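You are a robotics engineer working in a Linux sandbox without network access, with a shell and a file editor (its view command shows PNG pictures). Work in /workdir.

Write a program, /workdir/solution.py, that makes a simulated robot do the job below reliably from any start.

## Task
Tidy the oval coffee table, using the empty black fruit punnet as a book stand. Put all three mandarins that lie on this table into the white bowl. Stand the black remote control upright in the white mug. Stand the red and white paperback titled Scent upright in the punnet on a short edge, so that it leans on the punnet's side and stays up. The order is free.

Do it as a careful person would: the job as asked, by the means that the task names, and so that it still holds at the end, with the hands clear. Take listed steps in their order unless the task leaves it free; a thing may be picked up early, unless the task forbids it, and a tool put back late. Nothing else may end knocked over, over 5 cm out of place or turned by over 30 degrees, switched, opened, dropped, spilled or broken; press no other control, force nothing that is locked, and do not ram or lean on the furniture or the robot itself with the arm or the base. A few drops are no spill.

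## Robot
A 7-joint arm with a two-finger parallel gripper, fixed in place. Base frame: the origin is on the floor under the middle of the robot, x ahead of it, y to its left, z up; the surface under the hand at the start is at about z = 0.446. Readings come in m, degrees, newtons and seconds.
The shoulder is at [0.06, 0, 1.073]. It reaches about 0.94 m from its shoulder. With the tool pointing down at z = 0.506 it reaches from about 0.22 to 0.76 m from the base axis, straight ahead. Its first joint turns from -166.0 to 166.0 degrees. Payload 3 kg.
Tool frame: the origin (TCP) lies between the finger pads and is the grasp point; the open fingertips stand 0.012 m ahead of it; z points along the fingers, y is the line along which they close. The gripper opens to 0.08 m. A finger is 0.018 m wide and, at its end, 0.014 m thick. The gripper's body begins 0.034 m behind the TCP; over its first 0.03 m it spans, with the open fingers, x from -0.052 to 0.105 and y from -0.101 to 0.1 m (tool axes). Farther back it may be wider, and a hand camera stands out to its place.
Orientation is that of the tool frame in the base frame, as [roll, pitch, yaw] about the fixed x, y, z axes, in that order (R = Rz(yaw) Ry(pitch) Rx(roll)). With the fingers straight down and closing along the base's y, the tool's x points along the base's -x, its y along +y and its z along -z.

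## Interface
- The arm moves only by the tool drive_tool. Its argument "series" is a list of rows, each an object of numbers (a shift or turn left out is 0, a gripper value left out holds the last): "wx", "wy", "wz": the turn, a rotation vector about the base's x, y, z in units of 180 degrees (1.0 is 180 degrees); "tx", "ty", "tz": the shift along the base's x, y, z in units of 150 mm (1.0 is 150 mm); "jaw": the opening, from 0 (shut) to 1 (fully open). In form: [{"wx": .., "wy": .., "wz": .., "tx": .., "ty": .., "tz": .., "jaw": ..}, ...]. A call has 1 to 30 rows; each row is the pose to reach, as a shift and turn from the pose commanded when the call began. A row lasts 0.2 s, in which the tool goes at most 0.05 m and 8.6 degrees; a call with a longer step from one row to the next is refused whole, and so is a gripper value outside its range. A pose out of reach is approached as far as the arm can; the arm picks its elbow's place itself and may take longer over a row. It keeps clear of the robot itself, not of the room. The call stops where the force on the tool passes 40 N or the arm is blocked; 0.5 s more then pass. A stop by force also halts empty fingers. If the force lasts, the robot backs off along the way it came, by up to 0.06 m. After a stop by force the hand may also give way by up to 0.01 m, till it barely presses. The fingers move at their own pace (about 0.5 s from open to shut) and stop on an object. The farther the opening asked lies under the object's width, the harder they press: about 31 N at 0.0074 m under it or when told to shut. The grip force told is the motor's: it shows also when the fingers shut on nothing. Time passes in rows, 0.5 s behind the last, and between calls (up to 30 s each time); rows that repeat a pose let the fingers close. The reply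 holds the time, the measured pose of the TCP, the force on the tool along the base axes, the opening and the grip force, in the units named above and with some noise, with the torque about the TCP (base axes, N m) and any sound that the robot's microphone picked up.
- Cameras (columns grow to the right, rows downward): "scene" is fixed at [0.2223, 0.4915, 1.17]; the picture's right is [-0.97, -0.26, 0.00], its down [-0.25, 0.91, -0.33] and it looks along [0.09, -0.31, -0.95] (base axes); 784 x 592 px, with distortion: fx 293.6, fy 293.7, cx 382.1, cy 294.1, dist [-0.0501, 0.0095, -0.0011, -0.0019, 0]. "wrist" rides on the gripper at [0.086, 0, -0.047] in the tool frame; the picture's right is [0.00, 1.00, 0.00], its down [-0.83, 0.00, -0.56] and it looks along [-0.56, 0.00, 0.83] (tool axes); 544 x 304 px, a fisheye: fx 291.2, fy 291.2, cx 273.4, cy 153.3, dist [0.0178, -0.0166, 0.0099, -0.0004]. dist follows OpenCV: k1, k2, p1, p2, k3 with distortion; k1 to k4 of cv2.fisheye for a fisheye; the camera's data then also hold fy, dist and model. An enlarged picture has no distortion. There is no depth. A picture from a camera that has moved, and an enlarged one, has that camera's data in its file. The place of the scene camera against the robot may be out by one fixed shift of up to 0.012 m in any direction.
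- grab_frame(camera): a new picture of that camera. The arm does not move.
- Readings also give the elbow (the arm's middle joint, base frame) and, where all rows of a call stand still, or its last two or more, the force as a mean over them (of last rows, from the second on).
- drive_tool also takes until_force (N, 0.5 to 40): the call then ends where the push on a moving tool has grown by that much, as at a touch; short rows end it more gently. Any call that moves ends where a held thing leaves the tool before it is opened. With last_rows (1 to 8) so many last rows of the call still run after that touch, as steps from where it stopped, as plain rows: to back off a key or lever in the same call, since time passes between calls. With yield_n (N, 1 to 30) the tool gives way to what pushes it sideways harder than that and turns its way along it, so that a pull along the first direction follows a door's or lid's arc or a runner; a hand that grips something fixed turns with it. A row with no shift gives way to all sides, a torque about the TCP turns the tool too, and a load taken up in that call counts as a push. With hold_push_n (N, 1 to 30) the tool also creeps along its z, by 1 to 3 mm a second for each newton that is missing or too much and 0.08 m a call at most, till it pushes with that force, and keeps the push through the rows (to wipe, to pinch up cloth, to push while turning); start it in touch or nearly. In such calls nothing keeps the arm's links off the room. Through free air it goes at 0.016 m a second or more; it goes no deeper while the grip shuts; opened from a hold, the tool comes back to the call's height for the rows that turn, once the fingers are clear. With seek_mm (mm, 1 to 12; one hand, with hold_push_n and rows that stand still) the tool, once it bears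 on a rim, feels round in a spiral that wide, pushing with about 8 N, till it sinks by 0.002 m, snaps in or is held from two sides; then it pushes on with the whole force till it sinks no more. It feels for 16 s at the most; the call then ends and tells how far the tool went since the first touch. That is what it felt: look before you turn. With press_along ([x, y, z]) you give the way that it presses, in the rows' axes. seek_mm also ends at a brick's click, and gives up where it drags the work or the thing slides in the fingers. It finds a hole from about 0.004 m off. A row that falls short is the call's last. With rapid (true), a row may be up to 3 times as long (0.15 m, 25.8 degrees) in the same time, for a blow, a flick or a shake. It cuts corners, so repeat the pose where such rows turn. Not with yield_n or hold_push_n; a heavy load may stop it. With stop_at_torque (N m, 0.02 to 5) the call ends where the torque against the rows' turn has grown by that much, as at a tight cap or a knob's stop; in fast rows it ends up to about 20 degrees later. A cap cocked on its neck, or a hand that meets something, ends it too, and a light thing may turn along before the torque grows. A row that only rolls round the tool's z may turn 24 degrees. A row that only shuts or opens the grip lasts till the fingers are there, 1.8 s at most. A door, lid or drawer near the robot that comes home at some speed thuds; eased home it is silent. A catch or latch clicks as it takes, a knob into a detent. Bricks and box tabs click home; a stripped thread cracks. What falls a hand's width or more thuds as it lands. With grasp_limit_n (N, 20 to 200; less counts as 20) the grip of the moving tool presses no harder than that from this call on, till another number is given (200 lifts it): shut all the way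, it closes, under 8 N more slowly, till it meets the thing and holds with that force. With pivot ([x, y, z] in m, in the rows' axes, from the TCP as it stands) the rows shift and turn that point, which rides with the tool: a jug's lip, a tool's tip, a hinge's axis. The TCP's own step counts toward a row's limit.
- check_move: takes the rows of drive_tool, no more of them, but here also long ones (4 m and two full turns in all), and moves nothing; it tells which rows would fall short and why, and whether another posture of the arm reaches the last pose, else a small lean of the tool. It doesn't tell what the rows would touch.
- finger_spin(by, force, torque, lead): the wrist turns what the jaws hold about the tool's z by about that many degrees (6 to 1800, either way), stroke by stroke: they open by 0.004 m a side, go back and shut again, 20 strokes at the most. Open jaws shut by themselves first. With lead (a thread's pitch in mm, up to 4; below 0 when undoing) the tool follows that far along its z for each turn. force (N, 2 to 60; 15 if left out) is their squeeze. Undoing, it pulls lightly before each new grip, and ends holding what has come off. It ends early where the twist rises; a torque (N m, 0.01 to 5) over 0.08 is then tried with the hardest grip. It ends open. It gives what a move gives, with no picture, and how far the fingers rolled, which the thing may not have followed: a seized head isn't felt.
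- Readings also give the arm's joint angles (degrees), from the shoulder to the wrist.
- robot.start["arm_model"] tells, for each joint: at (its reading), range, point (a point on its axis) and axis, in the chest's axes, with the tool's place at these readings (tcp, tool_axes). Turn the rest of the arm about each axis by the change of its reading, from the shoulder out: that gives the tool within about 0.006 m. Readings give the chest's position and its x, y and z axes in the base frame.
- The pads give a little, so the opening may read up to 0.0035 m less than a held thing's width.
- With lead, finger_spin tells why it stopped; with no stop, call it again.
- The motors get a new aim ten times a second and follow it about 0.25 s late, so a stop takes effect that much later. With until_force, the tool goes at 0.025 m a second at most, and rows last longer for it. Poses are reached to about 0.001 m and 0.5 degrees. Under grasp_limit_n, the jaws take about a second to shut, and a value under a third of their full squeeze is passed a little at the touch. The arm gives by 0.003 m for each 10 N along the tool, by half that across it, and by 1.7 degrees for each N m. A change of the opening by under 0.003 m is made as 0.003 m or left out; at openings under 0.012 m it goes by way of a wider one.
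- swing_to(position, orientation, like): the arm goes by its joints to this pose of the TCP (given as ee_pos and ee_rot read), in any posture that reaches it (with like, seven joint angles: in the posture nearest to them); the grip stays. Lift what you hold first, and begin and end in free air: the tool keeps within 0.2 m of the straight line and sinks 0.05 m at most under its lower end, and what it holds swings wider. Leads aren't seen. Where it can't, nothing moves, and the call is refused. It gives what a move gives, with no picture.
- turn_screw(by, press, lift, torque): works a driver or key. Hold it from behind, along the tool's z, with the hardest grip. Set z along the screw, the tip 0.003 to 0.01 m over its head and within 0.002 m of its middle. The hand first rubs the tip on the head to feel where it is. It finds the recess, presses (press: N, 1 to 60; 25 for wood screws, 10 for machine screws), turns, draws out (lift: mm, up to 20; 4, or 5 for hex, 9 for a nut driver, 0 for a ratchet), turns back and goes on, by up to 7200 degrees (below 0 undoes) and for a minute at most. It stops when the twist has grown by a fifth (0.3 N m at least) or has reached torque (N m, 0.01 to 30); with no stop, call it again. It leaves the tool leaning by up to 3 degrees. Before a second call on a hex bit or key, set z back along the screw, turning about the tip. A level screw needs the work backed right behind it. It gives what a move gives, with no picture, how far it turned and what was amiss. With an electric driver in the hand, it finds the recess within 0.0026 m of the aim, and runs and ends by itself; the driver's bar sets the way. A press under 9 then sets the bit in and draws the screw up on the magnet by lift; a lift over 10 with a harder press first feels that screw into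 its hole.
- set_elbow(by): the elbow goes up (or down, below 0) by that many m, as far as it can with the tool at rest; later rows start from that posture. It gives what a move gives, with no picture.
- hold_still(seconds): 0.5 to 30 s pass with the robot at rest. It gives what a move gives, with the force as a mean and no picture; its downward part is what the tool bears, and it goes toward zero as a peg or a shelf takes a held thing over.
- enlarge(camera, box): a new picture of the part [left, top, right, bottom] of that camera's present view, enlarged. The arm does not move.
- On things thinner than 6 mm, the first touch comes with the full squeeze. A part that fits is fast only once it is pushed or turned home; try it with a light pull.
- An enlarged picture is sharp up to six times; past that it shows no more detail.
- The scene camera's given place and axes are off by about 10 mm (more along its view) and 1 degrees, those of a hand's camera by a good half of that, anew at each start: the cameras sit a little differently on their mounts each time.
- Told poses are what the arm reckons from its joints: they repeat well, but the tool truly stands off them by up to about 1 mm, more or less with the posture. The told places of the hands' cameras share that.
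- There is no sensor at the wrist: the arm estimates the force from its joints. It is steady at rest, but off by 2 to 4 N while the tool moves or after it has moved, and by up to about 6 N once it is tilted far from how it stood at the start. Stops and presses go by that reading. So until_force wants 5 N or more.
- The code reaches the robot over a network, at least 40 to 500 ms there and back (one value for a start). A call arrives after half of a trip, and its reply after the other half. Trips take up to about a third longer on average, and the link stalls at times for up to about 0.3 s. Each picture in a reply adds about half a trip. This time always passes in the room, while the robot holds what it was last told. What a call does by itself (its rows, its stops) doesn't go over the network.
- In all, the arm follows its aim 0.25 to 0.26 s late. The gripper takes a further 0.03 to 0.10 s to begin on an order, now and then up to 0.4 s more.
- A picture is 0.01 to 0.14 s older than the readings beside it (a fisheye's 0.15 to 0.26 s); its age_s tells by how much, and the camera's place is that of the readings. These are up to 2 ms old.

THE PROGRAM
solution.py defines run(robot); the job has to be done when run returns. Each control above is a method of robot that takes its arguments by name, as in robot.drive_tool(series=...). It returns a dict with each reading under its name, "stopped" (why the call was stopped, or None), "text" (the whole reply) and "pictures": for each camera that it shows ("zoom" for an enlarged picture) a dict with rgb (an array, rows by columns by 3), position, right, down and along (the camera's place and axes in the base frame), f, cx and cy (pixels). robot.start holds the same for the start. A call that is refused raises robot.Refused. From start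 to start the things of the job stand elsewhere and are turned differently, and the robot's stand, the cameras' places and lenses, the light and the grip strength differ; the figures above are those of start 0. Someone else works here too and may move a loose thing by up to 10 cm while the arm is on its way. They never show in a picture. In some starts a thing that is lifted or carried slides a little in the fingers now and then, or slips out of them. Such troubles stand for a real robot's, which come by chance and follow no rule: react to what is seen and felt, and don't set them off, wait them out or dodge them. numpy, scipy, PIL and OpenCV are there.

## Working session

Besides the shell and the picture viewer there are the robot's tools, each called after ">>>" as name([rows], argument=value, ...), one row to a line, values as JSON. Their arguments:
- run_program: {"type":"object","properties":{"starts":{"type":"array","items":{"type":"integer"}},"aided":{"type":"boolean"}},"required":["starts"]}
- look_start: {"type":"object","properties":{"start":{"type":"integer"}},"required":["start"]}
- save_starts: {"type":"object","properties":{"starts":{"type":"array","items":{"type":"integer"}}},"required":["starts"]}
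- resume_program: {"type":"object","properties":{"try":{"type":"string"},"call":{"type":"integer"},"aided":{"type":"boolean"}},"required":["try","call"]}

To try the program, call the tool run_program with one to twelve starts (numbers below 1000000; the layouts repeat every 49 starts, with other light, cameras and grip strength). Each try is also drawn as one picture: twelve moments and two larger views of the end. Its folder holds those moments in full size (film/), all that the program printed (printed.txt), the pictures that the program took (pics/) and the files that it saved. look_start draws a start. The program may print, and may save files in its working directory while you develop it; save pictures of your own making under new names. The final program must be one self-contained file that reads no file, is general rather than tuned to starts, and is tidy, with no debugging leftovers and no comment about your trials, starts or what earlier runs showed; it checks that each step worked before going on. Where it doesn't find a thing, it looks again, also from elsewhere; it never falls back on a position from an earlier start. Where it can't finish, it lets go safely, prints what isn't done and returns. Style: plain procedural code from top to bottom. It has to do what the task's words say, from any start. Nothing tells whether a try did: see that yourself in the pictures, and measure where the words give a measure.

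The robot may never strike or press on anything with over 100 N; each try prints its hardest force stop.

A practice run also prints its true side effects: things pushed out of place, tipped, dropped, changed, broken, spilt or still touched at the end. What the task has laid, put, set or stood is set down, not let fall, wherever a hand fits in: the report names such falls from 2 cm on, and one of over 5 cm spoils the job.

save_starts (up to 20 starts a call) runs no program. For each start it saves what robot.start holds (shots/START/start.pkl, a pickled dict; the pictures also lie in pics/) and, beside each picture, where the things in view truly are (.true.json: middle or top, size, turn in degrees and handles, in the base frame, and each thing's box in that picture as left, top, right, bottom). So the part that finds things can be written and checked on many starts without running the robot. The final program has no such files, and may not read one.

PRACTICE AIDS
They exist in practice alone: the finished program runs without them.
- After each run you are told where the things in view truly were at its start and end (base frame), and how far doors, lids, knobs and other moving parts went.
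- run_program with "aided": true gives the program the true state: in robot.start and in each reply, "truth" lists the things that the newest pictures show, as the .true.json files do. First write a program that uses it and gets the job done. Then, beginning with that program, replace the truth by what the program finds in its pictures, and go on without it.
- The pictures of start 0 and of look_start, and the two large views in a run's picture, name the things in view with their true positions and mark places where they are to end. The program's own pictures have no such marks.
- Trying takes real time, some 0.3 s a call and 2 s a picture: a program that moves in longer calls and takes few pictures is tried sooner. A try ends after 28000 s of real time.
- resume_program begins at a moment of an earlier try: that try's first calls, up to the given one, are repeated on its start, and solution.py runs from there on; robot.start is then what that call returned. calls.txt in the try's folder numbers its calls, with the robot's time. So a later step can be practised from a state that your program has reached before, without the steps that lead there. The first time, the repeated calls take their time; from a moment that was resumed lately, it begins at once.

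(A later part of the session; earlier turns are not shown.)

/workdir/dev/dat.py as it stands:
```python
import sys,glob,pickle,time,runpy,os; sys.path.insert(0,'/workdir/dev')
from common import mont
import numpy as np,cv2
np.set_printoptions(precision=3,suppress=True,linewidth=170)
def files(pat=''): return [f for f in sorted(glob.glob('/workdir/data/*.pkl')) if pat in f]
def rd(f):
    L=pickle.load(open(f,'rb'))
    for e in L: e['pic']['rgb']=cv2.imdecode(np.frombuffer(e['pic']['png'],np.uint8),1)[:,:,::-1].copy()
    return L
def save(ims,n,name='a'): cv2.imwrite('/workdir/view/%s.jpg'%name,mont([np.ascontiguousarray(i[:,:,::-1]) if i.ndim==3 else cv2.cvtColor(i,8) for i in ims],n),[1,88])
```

>>> run_program(starts=[1470,1520,1570,1624,1674,1726,1777,1828,1878,1928,1978,2028])

```text
start 1470: the program ran to its end; ended at 670 s after 345 calls; force stops 0; side effects: none; picture: runs/037_start1470/film.png
truly, at the start (base frame, m): mandarin middle [0.54, 0.415, 0.466], turned -87.0 degrees; rice bowl middle [0.654, 0.48, 0.474], turned 178.0 degrees; mandarin middle [0.684, 0.311, 0.466], turned 148.0 degrees; television remote middle [0.448, 0.444, 0.454], turned 134.0 degrees; mug middle [0.531, 0.609, 0.492], turned 61.0 degrees; paperback middle [0.506, 0.204, 0.454], turned 92.0 degrees; fruit punnet middle [0.197, 0.654, 0.532], turned -116.0 degrees; mandarin middle [0.335, 0.328, 0.466], turned -127.0 degrees; bottle cap middle [0.803, 0.299, 0.754], turned 19.0 degrees; tied tulip bunch middle [0.815, 0.099, 0.663], turned -131.0 degrees; remote power button middle [0.41, 0.391, 0.465], slid to -0.0 (shut 0.0, open 0.002); remote volume up button middle [0.436, 0.417, 0.465], slid to -0.0 (shut 0.0, open 0.002); remote mute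 button middle [0.395, 0.407, 0.465], slid to -0.0 (shut 0.0, open 0.002); remote volume down button middle [0.453, 0.433, 0.465], slid to -0.0 (shut 0.0, open 0.002); remote channel up button middle [0.421, 0.432, 0.465], slid to -0.0 (shut 0.0, open 0.002); remote channel down button middle [0.438, 0.449, 0.465], slid to -0.0 (shut 0.0, open 0.002)
truly, at the end (base frame, m): mandarin middle [0.637, 0.483, 0.472], turned -66.0 degrees; rice bowl middle [0.651, 0.477, 0.474], turned 177.0 degrees; mandarin middle [0.633, 0.452, 0.5], turned 155.0 degrees; television remote middle [0.525, 0.598, 0.534], turned -60.0 degrees; mug middle [0.531, 0.609, 0.492], turned 61.0 degrees; paperback middle [0.246, 0.63, 0.585], turned 155.0 degrees; fruit punnet middle [0.199, 0.654, 0.532], turned -115.0 degrees; mandarin middle [0.673, 0.463, 0.484], turned 178.0 degrees; bottle cap middle [0.803, 0.299, 0.754], turned 19.0 degrees; tied tulip bunch middle [0.815, 0.099, 0.663], turned -131.0 degrees
truly, parts that move: remote power button slides from 0 (shut) to 2 (open) mm: -0 at the start, -0 to -0 on the way, -0 at the end; remote volume up button slides from 0 (shut) to 2 (open) mm: -0 at the start, -0 to -0 on the way, -0 at the end; remote mute button slides from 0 (shut) to 2 (open) mm: -0 at the start, -0 to -0 on the way, -0 at the end; remote volume down button slides from 0 (shut) to 2 (open) mm: -0 at the start, -0 to -0 on the way, -0 at the end; remote channel up button slides from 0 (shut) to 2 (open) mm: -0 at the start, -0 to -0 on the way, -0 at the end; remote channel down button slides from 0 (shut) to 2 (open) mm: -0 at the start, -0 to -0 on the way, -0 at the end
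The job is done.

start 1520: the program ran to its end; ended at 499 s after 308 calls; force stops 0; side effects: none; picture: runs/037_start1520/film.png
truly, at the start (base frame, m): mandarin middle [0.481, 0.352, 0.476], turned -93.0 degrees; rice bowl middle [0.536, 0.579, 0.484], turned 103.0 degrees; mandarin middle [0.601, 0.446, 0.476], turned -56.0 degrees; television remote middle [0.376, 0.443, 0.465], turned 45.0 degrees; mug middle [0.414, 0.657, 0.502], turned 45.0 degrees; paperback middle [0.298, 0.272, 0.464], turned -147.0 degrees; fruit punnet middle [0.09, 0.723, 0.542], turned -120.0 degrees; mandarin middle [0.106, 0.385, 0.476], turned -139.0 degrees; tied tulip bunch middle [0.667, 0.124, 0.673], turned -135.0 degrees; bottle cap middle [0.67, 0.325, 0.765], turned 15.0 degrees; flower vase middle [0.646, 0.113, 0.554], turned -135.0 degrees; wine bottle middle [0.67, 0.325, 0.613], turned 15.0 degrees
truly, at the end (base frame, m): mandarin middle [0.541, 0.6, 0.495], turned -6.0 degrees; rice bowl middle [0.536, 0.573, 0.484], turned 102.0 degrees; mandarin middle [0.529, 0.558, 0.482], turned 9.0 degrees; television remote middle [0.404, 0.645, 0.544], turned 15.0 degrees; mug middle [0.414, 0.657, 0.502], turned 45.0 degrees; paperback middle [0.044, 0.75, 0.596], turned 151.0 degrees; fruit punnet middle [0.089, 0.724, 0.542], turned -120.0 degrees; mandarin middle [0.506, 0.578, 0.509], turned -89.0 degrees; bottle cap middle [0.67, 0.325, 0.765], turned 15.0 degrees; tied tulip bunch middle [0.667, 0.124, 0.673], turned -135.0 degrees
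truly, parts that move: remote mute button slides from 0 (shut) to 2 (open) mm: -0 at the start, -0 to -0 on the way, -0 at the end; remote channel down button slides from 0 (shut) to 2 (open) mm: -0 at the start, -0 to -0 on the way, -0 at the end; remote channel up button slides from 0 (shut) to 2 (open) mm: -0 at the start, -0 to -0 on the way, -0 at the end; remote volume down button slides from 0 (shut) to 2 (open) mm: -0 at the start, -0 to -0 on the way, -0 at the end; remote volume up button slides from 0 (shut) to 2 (open) mm: -0 at the start, -0 to -0 on the way, -0 at the end; remote power button slides from 0 (shut) to 2 (open) mm: -0 at the start, -0 to -0 on the way, -0 at the end
The job is done.

start 1570: the program ran to its end; ended at 481 s after 283 calls; force stops 0; side effects: mandarin was let fall 2 cm into its place; picture: runs/037_start1570/film.png
truly, at the start (base frame, m): mandarin middle [0.667, 0.188, 0.472], turned 98.0 degrees; rice bowl middle [0.784, 0.057, 0.48], turned 168.0 degrees; mandarin middle [0.566, 0.146, 0.472], turned 8.0 degrees; television remote middle [0.508, 0.283, 0.46], turned -17.0 degrees; mug middle [0.777, 0.306, 0.498], turned -64.0 degrees; paperback middle [0.479, -0.041, 0.46], turned -163.0 degrees; fruit punnet middle [0.564, 0.564, 0.538], turned -159.0 degrees; mandarin middle [0.385, 0.307, 0.472], turned 68.0 degrees; tied tulip bunch middle [0.634, -0.264, 0.668], turned -174.0 degrees; bottle cap middle [0.763, -0.109, 0.76], turned -24.0 degrees; flower vase middle [0.61, -0.259, 0.549], turned -174.0 degrees; wine bottle middle [0.763, -0.109, 0.608], turned -24.0 degrees
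truly, at the end (base frame, m): mandarin middle [0.756, 0.04, 0.48], turned 122.0 degrees; rice bowl middle [0.767, 0.056, 0.48], turned 168.0 degrees; mandarin middle [0.774, 0.076, 0.486], turned -33.0 degrees; television remote middle [0.773, 0.322, 0.539], turned -45.0 degrees; mug middle [0.777, 0.306, 0.498], turned -64.0 degrees; paperback middle [0.587, 0.513, 0.591], turned -69.0 degrees; fruit punnet middle [0.565, 0.561, 0.538], turned -159.0 degrees; mandarin middle [0.795, 0.042, 0.504], turned 25.0 degrees; bottle cap middle [0.763, -0.109, 0.76], turned -24.0 degrees; tied tulip bunch middle [0.634, -0.264, 0.668], turned -174.0 degrees
truly, parts that move: remote channel down button slides from 0 (shut) to 2 (open) mm: -0 at the start, -0 to -0 on the way, -0 at the end; remote channel up button slides from 0 (shut) to 2 (open) mm: -0 at the start, -0 to -0 on the way, -0 at the end; remote mute button slides from 0 (shut) to 2 (open) mm: -0 at the start, -0 to -0 on the way, -0 at the end; remote volume down button slides from 0 (shut) to 2 (open) mm: -0 at the start, -0 to -0 on the way, -0 at the end; remote volume up button slides from 0 (shut) to 2 (open) mm: -0 at the start, -0 to -0 on the way, -0 at the end; remote power button slides from 0 (shut) to 2 (open) mm: -0 at the start, -0 to -0 on the way, -0 at the end
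The job is done.

start 1624: the program ran to its end; ended at 477 s after 287 calls; force stops 0; side effects: none; picture: runs/037_start1624/film.png
truly, at the start (base frame, m): mandarin middle [0.446, 0.166, 0.473], turned 156.0 degrees; rice bowl middle [0.702, 0.383, 0.481], turned 145.0 degrees; mandarin middle [0.7, 0.214, 0.473], turned 163.0 degrees; television remote middle [0.397, 0.372, 0.461], turned -126.0 degrees; mug middle [0.581, 0.583, 0.499], turned 122.0 degrees; paperback middle [0.55, 0.096, 0.461], turned -140.0 degrees; fruit punnet middle [0.284, 0.615, 0.539], turned -125.0 degrees; mandarin middle [0.509, 0.294, 0.473], turned -23.0 degrees; tied tulip bunch middle [0.812, -0.027, 0.669], turned -140.0 degrees; bottle cap middle [0.83, 0.173, 0.761], turned 10.0 degrees; flower vase middle [0.789, -0.037, 0.55], turned -140.0 degrees; wine bottle middle [0.83, 0.173, 0.609], turned 10.0 degrees
truly, at the end (base frame, m): mandarin middle [0.714, 0.405, 0.496], turned -90.0 degrees; rice bowl middle [0.698, 0.382, 0.481], turned 149.0 degrees; mandarin middle [0.682, 0.385, 0.479], turned 65.0 degrees; television remote middle [0.59, 0.57, 0.54], turned -15.0 degrees; mug middle [0.581, 0.583, 0.499], turned 122.0 degrees; paperback middle [0.329, 0.583, 0.592], turned -34.0 degrees; fruit punnet middle [0.286, 0.614, 0.539], turned -124.0 degrees; mandarin middle [0.718, 0.364, 0.49], turned -76.0 degrees; bottle cap middle [0.83, 0.173, 0.761], turned 10.0 degrees; tied tulip bunch middle [0.812, -0.027, 0.669], turned -140.0 degrees
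truly, parts that move: remote volume down button slides from 0 (shut) to 2 (open) mm: -0 at the start, -0 to -0 on the way, -0 at the end; remote volume up button slides from 0 (shut) to 2 (open) mm: -0 at the start, -0 to -0 on the way, -0 at the end; remote channel down button slides from 0 (shut) to 2 (open) mm: -0 at the start, -0 to -0 on the way, -0 at the end; remote power button slides from 0 (shut) to 2 (open) mm: -0 at the start, -0 to -0 on the way, -0 at the end; remote channel up button slides from 0 (shut) to 2 (open) mm: -0 at the start, -0 to -0 on the way, -0 at the end; remote mute button slides from 0 (shut) to 2 (open) mm: -0 at the start, -0 to -0 on the way, -0 at the end
The job is done.

start 1674: the program ran to its end; ended at 482 s after 285 calls; force stops 1, the hardest at 40 N; side effects: none; picture: runs/037_start1674/film.png
truly, at the start (base frame, m): mandarin middle [0.767, 0.096, 0.477], turned 5.0 degrees; rice bowl middle [0.734, 0.214, 0.485], turned -149.0 degrees; mandarin middle [0.679, 0.064, 0.477], turned 57.0 degrees; television remote middle [0.454, 0.176, 0.466], turned 10.0 degrees; mug middle [0.661, 0.327, 0.504], turned -137.0 degrees; paperback middle [0.576, -0.111, 0.465], turned -141.0 degrees; fruit punnet middle [0.32, 0.412, 0.543], turned -126.0 degrees; mandarin middle [0.505, 0.006, 0.477], turned -171.0 degrees; tied tulip bunch middle [0.836, -0.24, 0.674], turned -141.0 degrees; bottle cap middle [0.858, -0.04, 0.766], turned 9.0 degrees; wine bottle middle [0.858, -0.04, 0.614], turned 9.0 degrees; flower vase middle [0.813, -0.249, 0.555], turned -141.0 degrees
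truly, at the end (base frame, m): mandarin middle [0.707, 0.21, 0.509], turned 16.0 degrees; rice bowl middle [0.734, 0.214, 0.485], turned -149.0 degrees; mandarin middle [0.737, 0.2, 0.483], turned 74.0 degrees; television remote middle [0.675, 0.339, 0.545], turned -90.0 degrees; mug middle [0.661, 0.327, 0.504], turned -137.0 degrees; paperback middle [0.365, 0.381, 0.597], turned -35.0 degrees; fruit punnet middle [0.322, 0.412, 0.543], turned -125.0 degrees; mandarin middle [0.736, 0.24, 0.497], turned -50.0 degrees; bottle cap middle [0.858, -0.04, 0.766], turned 9.0 degrees; tied tulip bunch middle [0.836, -0.24, 0.674], turned -141.0 degrees
truly, parts that move: remote mute button slides from 0 (shut) to 2 (open) mm: -0 at the start, -0 to -0 on the way, -0 at the end; remote channel up button slides from 0 (shut) to 2 (open) mm: -0 at the start, -0 to -0 on the way, -0 at the end; remote power button slides from 0 (shut) to 2 (open) mm: -0 at the start, -0 to -0 on the way, -0 at the end; remote volume up button slides from 0 (shut) to 2 (open) mm: -0 at the start, -0 to -0 on the way, -0 at the end; remote volume down button slides from 0 (shut) to 2 (open) mm: -0 at the start, -0 to -0 on the way, -0 at the end; remote channel down button slides from 0 (shut) to 2 (open) mm: -0 at the start, -0 to -0 on the way, -0 at the end
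The job is done.

start 1726: the program ran to its end; ended at 474 s after 276 calls; force stops 0; side effects: none; picture: runs/037_start1726/film.png
truly, at the start (base frame, m): mandarin middle [0.373, 0.27, 0.467], turned -53.0 degrees; rice bowl middle [0.629, 0.467, 0.475], turned -140.0 degrees; mandarin middle [0.553, 0.304, 0.467], turned 160.0 degrees; television remote middle [0.301, 0.376, 0.455], turned 157.0 degrees; mug middle [0.552, 0.602, 0.493], turned -56.0 degrees; paperback middle [0.435, 0.097, 0.455], turned -52.0 degrees; fruit punnet middle [0.203, 0.652, 0.533], turned -122.0 degrees; mandarin middle [0.391, 0.502, 0.467], turned -141.0 degrees; bottle cap middle [0.767, 0.233, 0.755], turned 13.0 degrees; remote volume up button middle [0.3, 0.346, 0.466], slid to -0.0 (shut 0.0, open 0.002); remote volume down button middle [0.31, 0.368, 0.466], slid to -0.0 (shut 0.0, open 0.002); remote power button middle [0.286, 0.313, 0.466], slid to -0.0 (shut 0.0, open 0.002); remote channel up button middle [0.28, 0.354, 0.466], slid to -0.0 (shut 0.0, open 0.002); remote channel down button middle [0.289, 0.377, 0.466], slid to -0.0 (shut 0.0, open 0.002); remote mute button middle [0.266, 0.321, 0.466], slid to -0.0 (shut 0.0, open 0.002); wine bottle middle [0.767, 0.233, 0.603], turned 13.0 degrees
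truly, at the end (base frame, m): mandarin middle [0.57, 0.446, 0.496], turned -6.0 degrees; rice bowl middle [0.601, 0.446, 0.475], turned -140.0 degrees; mandarin middle [0.605, 0.43, 0.474], turned 162.0 degrees; television remote middle [0.545, 0.617, 0.534], turned -30.0 degrees; mug middle [0.552, 0.602, 0.493], turned -56.0 degrees; paperback middle [0.25, 0.622, 0.586], turned -32.0 degrees; fruit punnet middle [0.206, 0.651, 0.533], turned -122.0 degrees; mandarin middle [0.601, 0.472, 0.483], turned 151.0 degrees; bottle cap middle [0.767, 0.233, 0.755], turned 13.0 degrees; tied tulip bunch middle [0.756, 0.032, 0.663], turned -137.0 degrees
truly, parts that move: remote volume up button slides from 0 (shut) to 2 (open) mm: -0 at the start, -0 to -0 on the way, -0 at the end; remote volume down button slides from 0 (shut) to 2 (open) mm: -0 at the start, -0 to -0 on the way, -0 at the end; remote power button slides from 0 (shut) to 2 (open) mm: -0 at the start, -0 to -0 on the way, -0 at the end; remote channel up button slides from 0 (shut) to 2 (open) mm: -0 at the start, -0 to -0 on the way, -0 at the end; remote channel down button slides from 0 (shut) to 2 (open) mm: -0 at the start, -0 to -0 on the way, -0 at the end; remote mute button slides from 0 (shut) to 2 (open) mm: -0 at the start, -0 to -0 on the way, -0 at the end
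The job is done.

start 1777: the program ran to its end; ended at 493 s after 296 calls; force stops 0; side effects: none; picture: runs/037_start1777/film.png
truly, at the start (base frame, m): mandarin middle [0.638, 0.361, 0.462], turned -92.0 degrees; rice bowl middle [0.626, 0.54, 0.47], turned -144.0 degrees; mandarin middle [0.472, 0.37, 0.462], turned 153.0 degrees; television remote middle [0.333, 0.435, 0.45], turned 31.0 degrees; mug middle [0.464, 0.648, 0.488], turned -39.0 degrees; paperback middle [0.513, 0.109, 0.45], turned 51.0 degrees; fruit punnet middle [0.167, 0.65, 0.528], turned -115.0 degrees; mandarin middle [0.526, 0.278, 0.462], turned 23.0 degrees; bottle cap middle [0.78, 0.307, 0.75], turned 20.0 degrees; remote channel down button middle [0.34, 0.444, 0.461], slid to -0.0 (shut 0.0, open 0.002); remote volume down button middle [0.321, 0.433, 0.461], slid to -0.0 (shut 0.0, open 0.002); tied tulip bunch middle [0.796, 0.106, 0.658], turned -130.0 degrees; remote channel up button middle [0.328, 0.465, 0.461], slid to -0.0 (shut 0.0, open 0.002); remote volume up button middle [0.309, 0.454, 0.461], slid to -0.0 (shut 0.0, open 0.002); remote mute button middle [0.31, 0.496, 0.461], slid to -0.0 (shut 0.0, open 0.002); wine bottle middle [0.78, 0.307, 0.598], turned 20.0 degrees
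truly, at the end (base frame, m): mandarin middle [0.615, 0.521, 0.468], turned -111.0 degrees; rice bowl middle [0.619, 0.539, 0.47], turned -142.0 degrees; mandarin middle [0.61, 0.562, 0.475], turned -153.0 degrees; television remote middle [0.46, 0.663, 0.529], turned -45.0 degrees; mug middle [0.464, 0.648, 0.488], turned -39.0 degrees; paperback middle [0.217, 0.626, 0.581], turned 156.0 degrees; fruit punnet middle [0.169, 0.649, 0.528], turned -114.0 degrees; mandarin middle [0.649, 0.544, 0.485], turned 60.0 degrees; bottle cap middle [0.78, 0.307, 0.75], turned 20.0 degrees; tied tulip bunch middle [0.796, 0.106, 0.658], turned -130.0 degrees
truly, parts that move: remote channel down button slides from 0 (shut) to 2 (open) mm: -0 at the start, -0 to -0 on the way, -0 at the end; remote volume down button slides from 0 (shut) to 2 (open) mm: -0 at the start, -0 to -0 on the way, -0 at the end; remote channel up button slides from 0 (shut) to 2 (open) mm: -0 at the start, -0 to -0 on the way, -0 at the end; remote volume up button slides from 0 (shut) to 2 (open) mm: -0 at the start, -0 to -0 on the way, -0 at the end; remote mute button slides from 0 (shut) to 2 (open) mm: -0 at the start, -0 to -0 on the way, -0 at the end; remote power button slides from 0 (shut) to 2 (open) mm: -0 at the start, -0 to -0 on the way, -0 at the end
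The job is done.

start 1828: the program ran to its end; ended at 587 s after 310 calls; force stops 0; side effects: none; picture: runs/037_start1828/film.png
truly, at the start (base frame, m): mandarin middle [0.508, 0.072, 0.464], turned -163.0 degrees; rice bowl middle [0.717, 0.128, 0.472], turned -88.0 degrees; mandarin middle [0.685, -0.005, 0.464], turned -23.0 degrees; television remote middle [0.579, 0.309, 0.452], turned -83.0 degrees; mug middle [0.738, 0.276, 0.49], turned -60.0 degrees; paperback middle [0.336, 0.022, 0.452], turned 100.0 degrees; fruit punnet middle [0.569, 0.579, 0.53], turned -171.0 degrees; mandarin middle [0.361, 0.211, 0.464], turned -112.0 degrees; tied tulip bunch middle [0.461, -0.245, 0.66], turned 173.0 degrees; bottle cap middle [0.62, -0.121, 0.752], turned -37.0 degrees; wine bottle middle [0.62, -0.121, 0.6], turned -37.0 degrees; flower vase middle [0.439, -0.235, 0.541], turned 173.0 degrees
truly, at the end (base frame, m): mandarin middle [0.726, 0.152, 0.48], turned 166.0 degrees; rice bowl middle [0.718, 0.129, 0.472], turned -88.0 degrees; mandarin middle [0.707, 0.114, 0.47], turned -102.0 degrees; television remote middle [0.733, 0.293, 0.531], turned -30.0 degrees; mug middle [0.738, 0.276, 0.49], turned -60.0 degrees; paperback middle [0.442, 0.253, 0.508], turned 52.0 degrees; fruit punnet middle [0.569, 0.579, 0.53], turned -171.0 degrees; mandarin middle [0.745, 0.116, 0.493], turned 23.0 degrees
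truly, parts that move: remote volume down button slides from 0 (shut) to 2 (open) mm: -0 at the start, -0 to -0 on the way, -0 at the end; remote volume up button slides from 0 (shut) to 2 (open) mm: -0 at the start, -0 to -0 on the way, -0 at the end; remote channel down button slides from 0 (shut) to 2 (open) mm: -0 at the start, -0 to -0 on the way, -0 at the end; remote power button slides from 0 (shut) to 2 (open) mm: -0 at the start, -0 to -0 on the way, -0 at the end; remote mute button slides from 0 (shut) to 2 (open) mm: -0 at the start, -0 to -0 on the way, -0 at the end; remote channel up button slides from 0 (shut) to 2 (open) mm: -0 at the start, -0 to -0 on the way, -0 at the end
Not done: the paperback is not seen standing in the punnet.

start 1878: the program ran to its end; ended at 543 s after 290 calls; force stops 0; side effects: none; picture: runs/037_start1878/film.png
truly, at the start (base frame, m): mandarin middle [0.568, 0.366, 0.476], turned -151.0 degrees; rice bowl middle [0.684, 0.448, 0.484], turned 6.0 degrees; mandarin middle [0.396, 0.242, 0.476], turned 102.0 degrees; television remote middle [0.41, 0.431, 0.465], turned 70.0 degrees; mug middle [0.523, 0.59, 0.502], turned 85.0 degrees; paperback middle [0.465, 0.116, 0.464], turned 130.0 degrees; fruit punnet middle [0.186, 0.656, 0.542], turned -120.0 degrees; mandarin middle [0.261, 0.309, 0.476], turned -164.0 degrees; tied tulip bunch middle [0.757, 0.053, 0.673], turned -136.0 degrees; bottle cap middle [0.761, 0.254, 0.765], turned 14.0 degrees; wine bottle middle [0.761, 0.254, 0.613], turned 14.0 degrees; flower vase middle [0.736, 0.042, 0.554], turned -136.0 degrees
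truly, at the end (base frame, m): mandarin middle [0.663, 0.451, 0.483], turned 177.0 degrees; rice bowl middle [0.681, 0.443, 0.484], turned 10.0 degrees; mandarin middle [0.703, 0.437, 0.49], turned 85.0 degrees; television remote middle [0.522, 0.578, 0.544], turned 15.0 degrees; mug middle [0.523, 0.59, 0.502], turned 85.0 degrees; paperback middle [0.235, 0.628, 0.596], turned 149.0 degrees; fruit punnet middle [0.189, 0.655, 0.542], turned -121.0 degrees; mandarin middle [0.672, 0.415, 0.508], turned -81.0 degrees; bottle cap middle [0.761, 0.254, 0.765], turned 14.0 degrees; tied tulip bunch middle [0.757, 0.053, 0.673], turned -136.0 degrees
truly, parts that move: remote mute button slides from 0 (shut) to 2 (open) mm: -0 at the start, -0 to -0 on the way, -0 at the end; remote power button slides from 0 (shut) to 2 (open) mm: -0 at the start, -0 to -0 on the way, -0 at the end; remote channel down button slides from 0 (shut) to 2 (open) mm: -0 at the start, -0 to -0 on the way, -0 at the end; remote volume down button slides from 0 (shut) to 2 (open) mm: -0 at the start, -0 to -0 on the way, -0 at the end; remote channel up button slides from 0 (shut) to 2 (open) mm: -0 at the start, -0 to -0 on the way, -0 at the end; remote volume up button slides from 0 (shut) to 2 (open) mm: -0 at the start, -0 to -0 on the way, -0 at the end
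The job is done.

start 1928: the program ran to its end; ended at 503 s after 280 calls; force stops 0; side effects: none; picture: runs/037_start1928/film.png
truly, at the start (base frame, m): mandarin middle [0.421, 0.394, 0.476], turned 96.0 degrees; rice bowl middle [0.566, 0.487, 0.484], turned 80.0 degrees; mandarin middle [0.666, 0.397, 0.476], turned -22.0 degrees; television remote middle [0.25, 0.443, 0.465], turned -34.0 degrees; mug middle [0.407, 0.564, 0.502], turned -138.0 degrees; paperback middle [0.362, 0.15, 0.464], turned 158.0 degrees; fruit punnet middle [0.159, 0.689, 0.542], turned -125.0 degrees; mandarin middle [0.13, 0.378, 0.476], turned 140.0 degrees; tied tulip bunch middle [0.677, 0.039, 0.673], turned -141.0 degrees; bottle cap middle [0.698, 0.239, 0.765], turned 9.0 degrees; flower vase middle [0.655, 0.03, 0.554], turned -141.0 degrees; wine bottle middle [0.698, 0.239, 0.613], turned 9.0 degrees
truly, at the end (base frame, m): mandarin middle [0.55, 0.484, 0.482], turned 92.0 degrees; rice bowl middle [0.567, 0.488, 0.484], turned 79.0 degrees; mandarin middle [0.567, 0.516, 0.508], turned 13.0 degrees; television remote middle [0.42, 0.574, 0.544], turned 15.0 degrees; mug middle [0.407, 0.564, 0.502], turned -138.0 degrees; paperback middle [0.206, 0.658, 0.596], turned -36.0 degrees; fruit punnet middle [0.162, 0.687, 0.542], turned -126.0 degrees; mandarin middle [0.592, 0.484, 0.491], turned 129.0 degrees; bottle cap middle [0.698, 0.239, 0.765], turned 9.0 degrees; tied tulip bunch middle [0.677, 0.039, 0.673], turned -141.0 degrees
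truly, parts that move: remote mute button slides from 0 (shut) to 2 (open) mm: -0 at the start, -0 to -0 on the way, -0 at the end; remote power button slides from 0 (shut) to 2 (open) mm: -0 at the start, -0 to -0 on the way, -0 at the end; remote channel up button slides from 0 (shut) to 2 (open) mm: -0 at the start, -0 to -0 on the way, -0 at the end; remote volume up button slides from 0 (shut) to 2 (open) mm: -0 at the start, -0 to -0 on the way, -0 at the end; remote channel down button slides from 0 (shut) to 2 (open) mm: -0 at the start, -0 to -0 on the way, -0 at the end; remote volume down button slides from 0 (shut) to 2 (open) mm: -0 at the start, -0 to -0 on the way, -0 at the end
The job is done.

start 1978: the program ran to its end; ended at 571 s after 297 calls; force stops 0; side effects: none; picture: runs/037_start1978/film.png
truly, at the start (base frame, m): mandarin middle [0.425, 0.254, 0.462], turned -43.0 degrees; rice bowl middle [0.751, 0.282, 0.47], turned -37.0 degrees; mandarin middle [0.633, 0.172, 0.462], turned 119.0 degrees; television remote middle [0.453, 0.127, 0.45], turned -129.0 degrees; mug middle [0.603, 0.349, 0.488], turned -169.0 degrees; paperback middle [0.531, -0.031, 0.45], turned -132.0 degrees; fruit punnet middle [0.2, 0.45, 0.528], turned -117.0 degrees; mandarin middle [0.322, 0.162, 0.462], turned 161.0 degrees; cake box middle [0.192, 0.413, 0.463], turned -113.0 degrees
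truly, at the end (base frame, m): mandarin middle [0.729, 0.295, 0.486], turned -122.0 degrees; rice bowl middle [0.749, 0.277, 0.47], turned -35.0 degrees; mandarin middle [0.753, 0.262, 0.468], turned 142.0 degrees; television remote middle [0.562, 0.377, 0.529], turned 15.0 degrees; mug middle [0.547, 0.374, 0.488], turned -168.0 degrees; paperback middle [0.249, 0.425, 0.581], turned -27.0 degrees; fruit punnet middle [0.202, 0.449, 0.528], turned -117.0 degrees; mandarin middle [0.777, 0.285, 0.496], turned -154.0 degrees; bottle cap middle [0.798, 0.081, 0.75], turned 18.0 degrees; tied tulip bunch middle [0.806, -0.119, 0.658], turned -132.0 degrees
truly, parts that move: remote volume down button slides from 0 (shut) to 2 (open) mm: -0 at the start, -0 to -0 on the way, -0 at the end; remote volume up button slides from 0 (shut) to 2 (open) mm: -0 at the start, -0 to -0 on the way, -0 at the end; remote channel down button slides from 0 (shut) to 2 (open) mm: -0 at the start, -0 to -0 on the way, -0 at the end; remote channel up button slides from 0 (shut) to 2 (open) mm: -0 at the start, -0 to -0 on the way, -0 at the end; remote power button slides from 0 (shut) to 2 (open) mm: -0 at the start, -0 to -0 on the way, -0 at the end; remote mute button slides from 0 (shut) to 2 (open) mm: -0 at the start, -0 to -0 on the way, -0 at the end
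The job is done.

start 2028: the program ran to its end; ended at 534 s after 326 calls; force stops 0; side effects: none; picture: runs/037_start2028/film.png
truly, at the start (base frame, m): mandarin middle [0.611, 0.331, 0.465], turned 23.0 degrees; rice bowl middle [0.717, 0.44, 0.473], turned -68.0 degrees; mandarin middle [0.676, 0.271, 0.465], turned -55.0 degrees; television remote middle [0.396, 0.437, 0.453], turned 46.0 degrees; mug middle [0.51, 0.567, 0.491], turned -139.0 degrees; paperback middle [0.377, 0.22, 0.453], turned 158.0 degrees; fruit punnet middle [0.232, 0.654, 0.531], turned -124.0 degrees; mandarin middle [0.51, 0.297, 0.465], turned -136.0 degrees; remote volume down button middle [0.385, 0.432, 0.464], slid to -0.0 (shut 0.0, open 0.002); remote channel down button middle [0.401, 0.448, 0.464], slid to -0.0 (shut 0.0, open 0.002); remote volume up button middle [0.368, 0.448, 0.464], slid to -0.0 (shut 0.0, open 0.002); remote channel up button middle [0.383, 0.464, 0.464], slid to -0.0 (shut 0.0, open 0.002); remote power button middle [0.342, 0.473, 0.464], slid to -0.0 (shut 0.0, open 0.002); remote mute button middle [0.357, 0.489, 0.464], slid to -0.0 (shut 0.0, open 0.002); bottle cap middle [0.782, 0.218, 0.753], turned 11.0 degrees
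truly, at the end (base frame, m): mandarin middle [0.708, 0.422, 0.471], turned 9.0 degrees; rice bowl middle [0.7, 0.439, 0.473], turned -58.0 degrees; mandarin middle [0.672, 0.431, 0.492], turned -90.0 degrees; television remote middle [0.522, 0.58, 0.532], turned -15.0 degrees; mug middle [0.51, 0.567, 0.491], turned -139.0 degrees; paperback middle [0.186, 0.686, 0.584], turned 147.0 degrees; fruit punnet middle [0.23, 0.656, 0.531], turned -123.0 degrees; mandarin middle [0.697, 0.465, 0.482], turned 159.0 degrees; bottle cap middle [0.782, 0.218, 0.753], turned 11.0 degrees; tied tulip bunch middle [0.766, 0.017, 0.661], turned -139.0 degrees
truly, parts that move: remote volume down button slides from 0 (shut) to 2 (open) mm: -0 at the start, -0 to -0 on the way, -0 at the end; remote channel down button slides from 0 (shut) to 2 (open) mm: -0 at the start, -0 to -0 on the way, -0 at the end; remote volume up button slides from 0 (shut) to 2 (open) mm: -0 at the start, -0 to -0 on the way, -0 at the end; remote channel up button slides from 0 (shut) to 2 (open) mm: -0 at the start, -0 to -0 on the way, -0 at the end; remote power button slides from 0 (shut) to 2 (open) mm: -0 at the start, -0 to -0 on the way, -0 at the end; remote mute button slides from 0 (shut) to 2 (open) mm: -0 at the start, -0 to -0 on the way, -0 at the end
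The job is done.
```

View /workdir/runs/037_start1828/film.png

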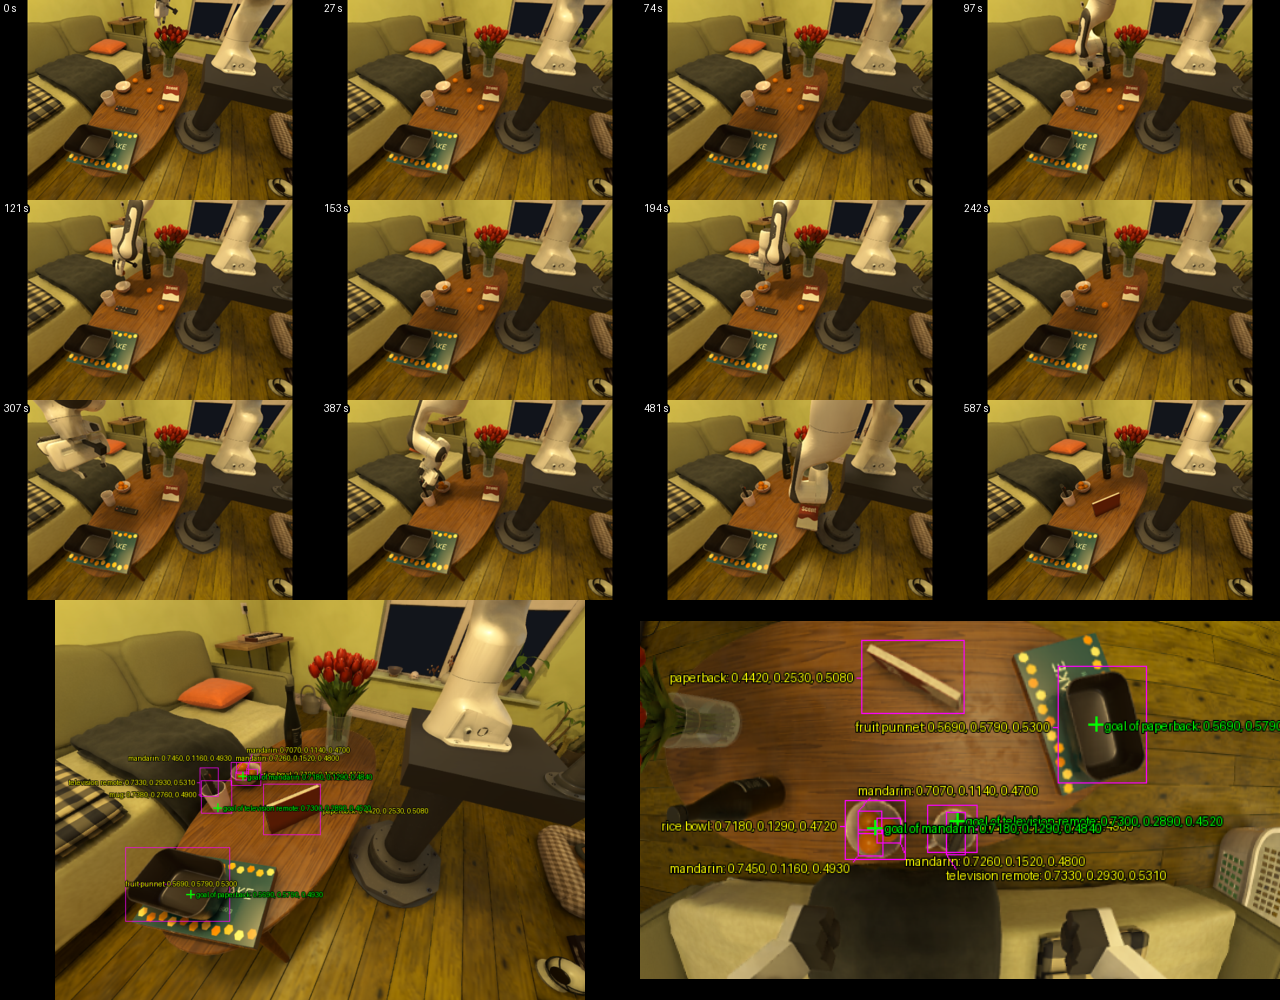

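```bash
cd /workdir/runs/037_start1828 && ls . film; ls pics | tail -40; tail -90 calls.txt | cut -c1-200
```

```text
.:
calls.txt
film
film.png
pics
printed.txt
solution.py

film:
00_0s.png
01_27s.png
02_74s.png
03_97s.png
04_121s.png
05_153s.png
06_194s.png
07_242s.png
08_307s.png
09_387s.png
10_481s.png
11_587s.png
241_wrist.json
241_wrist.png
246_wrist.json
246_wrist.png
253_wrist.json
253_wrist.png
264_wrist.json
264_wrist.png
267_wrist.json
267_wrist.png
270_wrist.json
270_wrist.png
278_wrist.json
278_wrist.png
297_wrist.json
297_wrist.png
300_wrist.json
300_wrist.png
303_wrist.json
303_wrist.png
309_wrist.json
309_wrist.png
320_wrist.json
320_wrist.png
324_wrist.json
324_wrist.png
327_wrist.json
327_wrist.png
331_wrist.json
331_wrist.png
335_wrist.json
335_wrist.png
340_wrist.json
340_wrist.png
345_wrist.json
345_wrist.png
349_wrist.json
349_wrist.png
353_wrist.json
353_wrist.png
221 400.3 s drive_tool
222 402.3 s swing_to
223 404.3 s swing_to
224 406.5 s swing_to
225 408.4 s swing_to
226 409.7 s hold_still
227 410.0 s grab_frame
228 411.8 s swing_to
229 413.1 s hold_still
230 413.4 s grab_frame
231 415.2 s swing_to
232 416.4 s hold_still
233 416.7 s grab_frame
234 428.1 s drive_tool
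235 430.2 s swing_to
236 432.3 s swing_to
237 434.4 s swing_to
238 436.3 s swing_to
239 437.6 s hold_still
240 437.8 s grab_frame
241 440.5 s drive_tool
242 442.9 s drive_tool
243 449.7 s drive_tool
244 456.5 s drive_tool
245 463.2 s drive_tool
246 470.0 s drive_tool
247 476.8 s drive_tool
248 478.6 s drive_tool
249 480.1 s drive_tool
250 481.4 s drive_tool
251 482.6 s drive_tool
252 484.7 s swing_to
253 486.7 s swing_to
254 488.7 s swing_to
255 490.7 s swing_to
256 492.0 s hold_still
257 492.4 s grab_frame
258 494.1 s swing_to
259 495.4 s hold_still
260 495.7 s grab_frame
261 498.2 s swing_to
262 499.5 s hold_still
263 499.7 s grab_frame
264 505.6 s drive_tool
265 507.4 s swing_to
266 509.3 s swing_to
267 510.6 s hold_still
268 510.9 s grab_frame
269 513.1 s drive_tool
270 515.9 s drive_tool
271 519.1 s drive_tool
272 520.5 s drive_tool
273 525.2 s drive_tool
274 527.0 s drive_tool
275 529.1 s swing_to
276 530.9 s swing_to
277 532.8 s swing_to
278 534.1 s hold_still
279 534.4 s grab_frame
280 536.8 s swing_to
281 538.0 s hold_still
282 538.3 s grab_frame
283 540.3 s swing_to
284 541.5 s hold_still
285 541.8 s grab_frame
286 548.2 s swing_to
287 550.0 s swing_to
288 551.2 s hold_still
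289 551.5 s grab_frame
290 553.7 s swing_to
291 555.8 s swing_to
292 557.0 s hold_still
293 557.3 s grab_frame
294 559.5 s swing_to
295 561.6 s swing_to
296 562.8 s hold_still
297 563.1 s grab_frame
298 568.1 s swing_to
299 570.1 s swing_to
300 572.4 s swing_to
301 573.6 s hold_still
302 573.9 s grab_frame
303 576.5 s swing_to
304 578.8 s swing_to
305 580.1 s hold_still
306 580.3 s grab_frame
307 582.7 s swing_to
308 584.8 s swing_to
309 586.1 s hold_still
310 586.4 s grab_frame
```

```bash
cd /workdir && python - <<'EOF'
from PIL import Image
import glob
fs=sorted(glob.glob('runs/037_start1828/pics/*_wrist.png'))[-9:]
ims=[Image.open(f) for f in fs]
W=Image.new('RGB',(544*3,304*4))
for i,im in enumerate(ims): W.paste(im,(544*(i%3),304*(i//3)))
for i,r in enumerate((1470,1570,1624)):
    f=sorted(glob.glob(f'runs/037_start{r}/film/*'))[-1]
    im=Image.open(f); print(im.size)
    W.paste(im.crop((0,im.size[1]//2-40,544,im.size[1]//2+264)),(544*i,304*3))
W.save('/tmp/a.png')
EOF
cat dev/mkres.py; cat dev/mk.sh; cat dev/ed.py; sed -n 1,60p dev/see.py
```

```text
(640, 400)
(640, 400)
(640, 400)
# mkres.py RUN CALL [extra.py]: a build that goes on from that call with the job as it was logged
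import sys,pickle,base64,glob,os,re
run,call=sys.argv[1],int(sys.argv[2]); t=float([l for l in open('/workdir/runs/%s/calls.txt'%run) if l.split()[0]==str(call)][0].split()[1])
L=pickle.load(open('/workdir/runs/%s/log.pkl'%run,'rb')); e=([x for x in L[1:] if x['time']>t]+[L[-1]])[0]
st=pickle.load(open('/workdir/shots/%d/start.pkl'%(int(re.findall(r'start(\d+)',run)[0])%49),'rb')); st={k:v for k,v in st.items() if k!='pictures'}
S=dict(st=st,things=e['things'],table=e['table'],slip=e['slip'],home=[x for x in L if 'bowl' in x.get('things',{})][0]['things']['bowl'][0])
open('/tmp/res.py','w').write('''

import base64
def before_loop(job): survey(job)
%s
def run(robot):
    S=_pickle.loads(base64.b64decode(%r))
    job={"robot":robot,"arm":build_arm(S['st']),"things":S['things'],"missed":[],"camera slip":S['slip'],'table':S['table'],'bowl home':S['home']}
    note_reply(job,robot.hold_still(seconds=0.5)); job['mount']=take_view(job)['mount']; before_loop(job); tried=[]
    while len(tried)<8 and do_a_step(job,tried): survey(job)
    print(shortfalls(job))
'''%(open(sys.argv[3]).read() if len(sys.argv)>3 else '',base64.b64encode(pickle.dumps(S))))
os.system('bash /workdir/dev/mk.sh /tmp/res.py')
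#!/bin/bash
cd /workdir; cat src/*.py dev/rec.py $1 dev/wrap.py > solution.py
import sys
def sub(f,a,b):
    f='/workdir/src/'+f+'.py'; s=open(f).read()
    assert s.count(a)==1,(f,s.count(a),a[:70]); open(f,'w').write(s.replace(a,b))
def fn(f,name,new):
    """replace a whole function"""
    f='/workdir/src/'+f+'.py'; s=open(f).read(); i=s.index('def %s('%name); j=s.find('\n\n\n',i); j=len(s)-1 if j<0 else j
    open(f,'w').write(s[:i]+new.strip('\n')+s[j:] if new else s[:i]+s[j+3:])
exec(open('/workdir/dev/dat.py').read())
cv2.setNumThreads(1)
for _f in sorted(glob.glob('/workdir/src/*.py')): exec(compile(open(_f).read(),_f,'exec'))
def mk(job,e):
    job['pose']=e['pose']; job['opening']=e['opening']; return make_view(job,e['pic'],e['load'])
def rgb(v): return np.uint8(np.clip((np.exp(v['image'][...,:3])-16)*(0.4+0.8*v['clear'][...,None]),0,255))
def true_things(T,z):
    th={}; k=0
    for x in T:
        if 'yaw' not in x: continue
        n=x['name']; c=np.array(x['centre']); y=np.radians(x['yaw']); foot=np.array([c[0],c[1],z]); flat=x.get('tilt',0)<20 or x.get('tilt',0)>160
        if n=='rice bowl': th['bowl']=foot,y
        if n=='mug': th['mug']=foot-unit(y)*0.0155,y
        if n=='fruit punnet': th['punnet']=foot+UP*CAKE_BOX,y
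        if n=='television remote': th['remote' if flat else 'upright remote']=foot,y+np.pi/2
        if n=='paperback': th['book' if flat else 'upright book']=foot,y+np.pi
        if n=='mandarin': th['mandarin %d'%k]=c-UP*0.0205,0.0; k+=1
    return th
def setup(f):
    """job calibrated on the first views, with the true table height as the touch"""
    L=rd(f); job={'camera slip':np.zeros(6),'table':L[0]['table'],'things':{}}
    c='/tmp/slip_'+os.path.basename(f)+'.npy'
    if os.path.exists(c): job['camera slip']=np.load(c); return L,job
    V=[mk(job,e) for e in L if e['tag'] in('rough','first')]; calibrate(job,V); t=job['table']
    z=level_height(job,V,level_grid(t['place'],t['yaw'],t['half']*0.7,0.003),0.03,0.001)
    job['camera slip'][:3]+=(t['place'][2]-z)*V[-1]['pose'][1][2]; np.save(c,job['camera slip'])
    return L,job
def overlay(job,v,name,fits,size=110,zoom=3,h=0.05):
    u=pixels(job,v,fits[0][0]+UP*h); im=cv2.resize(cv2.getRectSubPix(rgb(v),(size,size),u.astype(float)),None,fx=zoom,fy=zoom,interpolation=cv2.INTER_CUBIC)
    for (p,y),col in zip(fits,((0,255,0),(0,128,255))):
        for part in SHAPES.get(kind(name),[]):
            for q in (pixels(job,v,silhouette(part,p[None],y,camera(job,v)[0],48)[0][0])-u+size/2)*zoom: cv2.circle(im,tuple(np.int32(np.clip(q,-9,9999)).tolist()),1,col,-1)
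    return im
def fixed_things(L):
    c,y=true_things(L[0]['truth'],L[0]['table']['place'][2])['punnet']; a=y+np.radians(71); g=lambda u,v:c-UP*CAKE_BOX+unit(a)*u+unit(a+np.pi/2)*v
    return dict(punnet=(c,y),box=(g(0.021,-0.031),y+np.radians(4)),bottle=(g(0.68,0.175),0),vase=(g(0.82,0.02),0))
def ref_table(L):
    T=[x for e in L for x in e['truth'] if 'yaw' in x]; p=[x for x in T if x['name']=='fruit punnet'][0]; c=np.array(p['centre']); a=np.radians(p['yaw']+71)
    return dict(place=c-UP*0.086+unit(a)*0.495+unit(a+np.pi/2)*0.038,yaw=a+0.08,half=np.array([0.585,0.29]),bulge=pickle.load(open(files('020')[0],'rb'))[0]['table']['bulge'])
def newjob(L): return {'camera slip':np.zeros(6),'things':{},'arm':dict(shoulder=np.array([0.06,0,1.073]))}
def terr(job,t): return np.append((job['table']['place']-t['place'])@turn(UP*t['yaw'])*1000,np.degrees(wrap(job['table']['yaw']-t['yaw']))).round().astype(int)
def case(f):
    """job with true things, and three overviews from the start"""
    if os.path.basename(f)<'026':
        L,job=setup(f); E=[e for e in L if e['tag']=='first'][1:4]
    else:
        L=rd(f); L[0]['table']=ref_table(L); job=pickle.load(open('/tmp/job_'+os.path.basename(f),'rb')); E=[e for e in L if e['tag']=='first'][:3]
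    T=fixed_things(L); T['tulips']=T['vase']; T.update(true_things(max([e['truth'] for e in E],key=len),job['table']['place'][2])); job['things']=T
    return job,[mk(job,e) for e in E]
```

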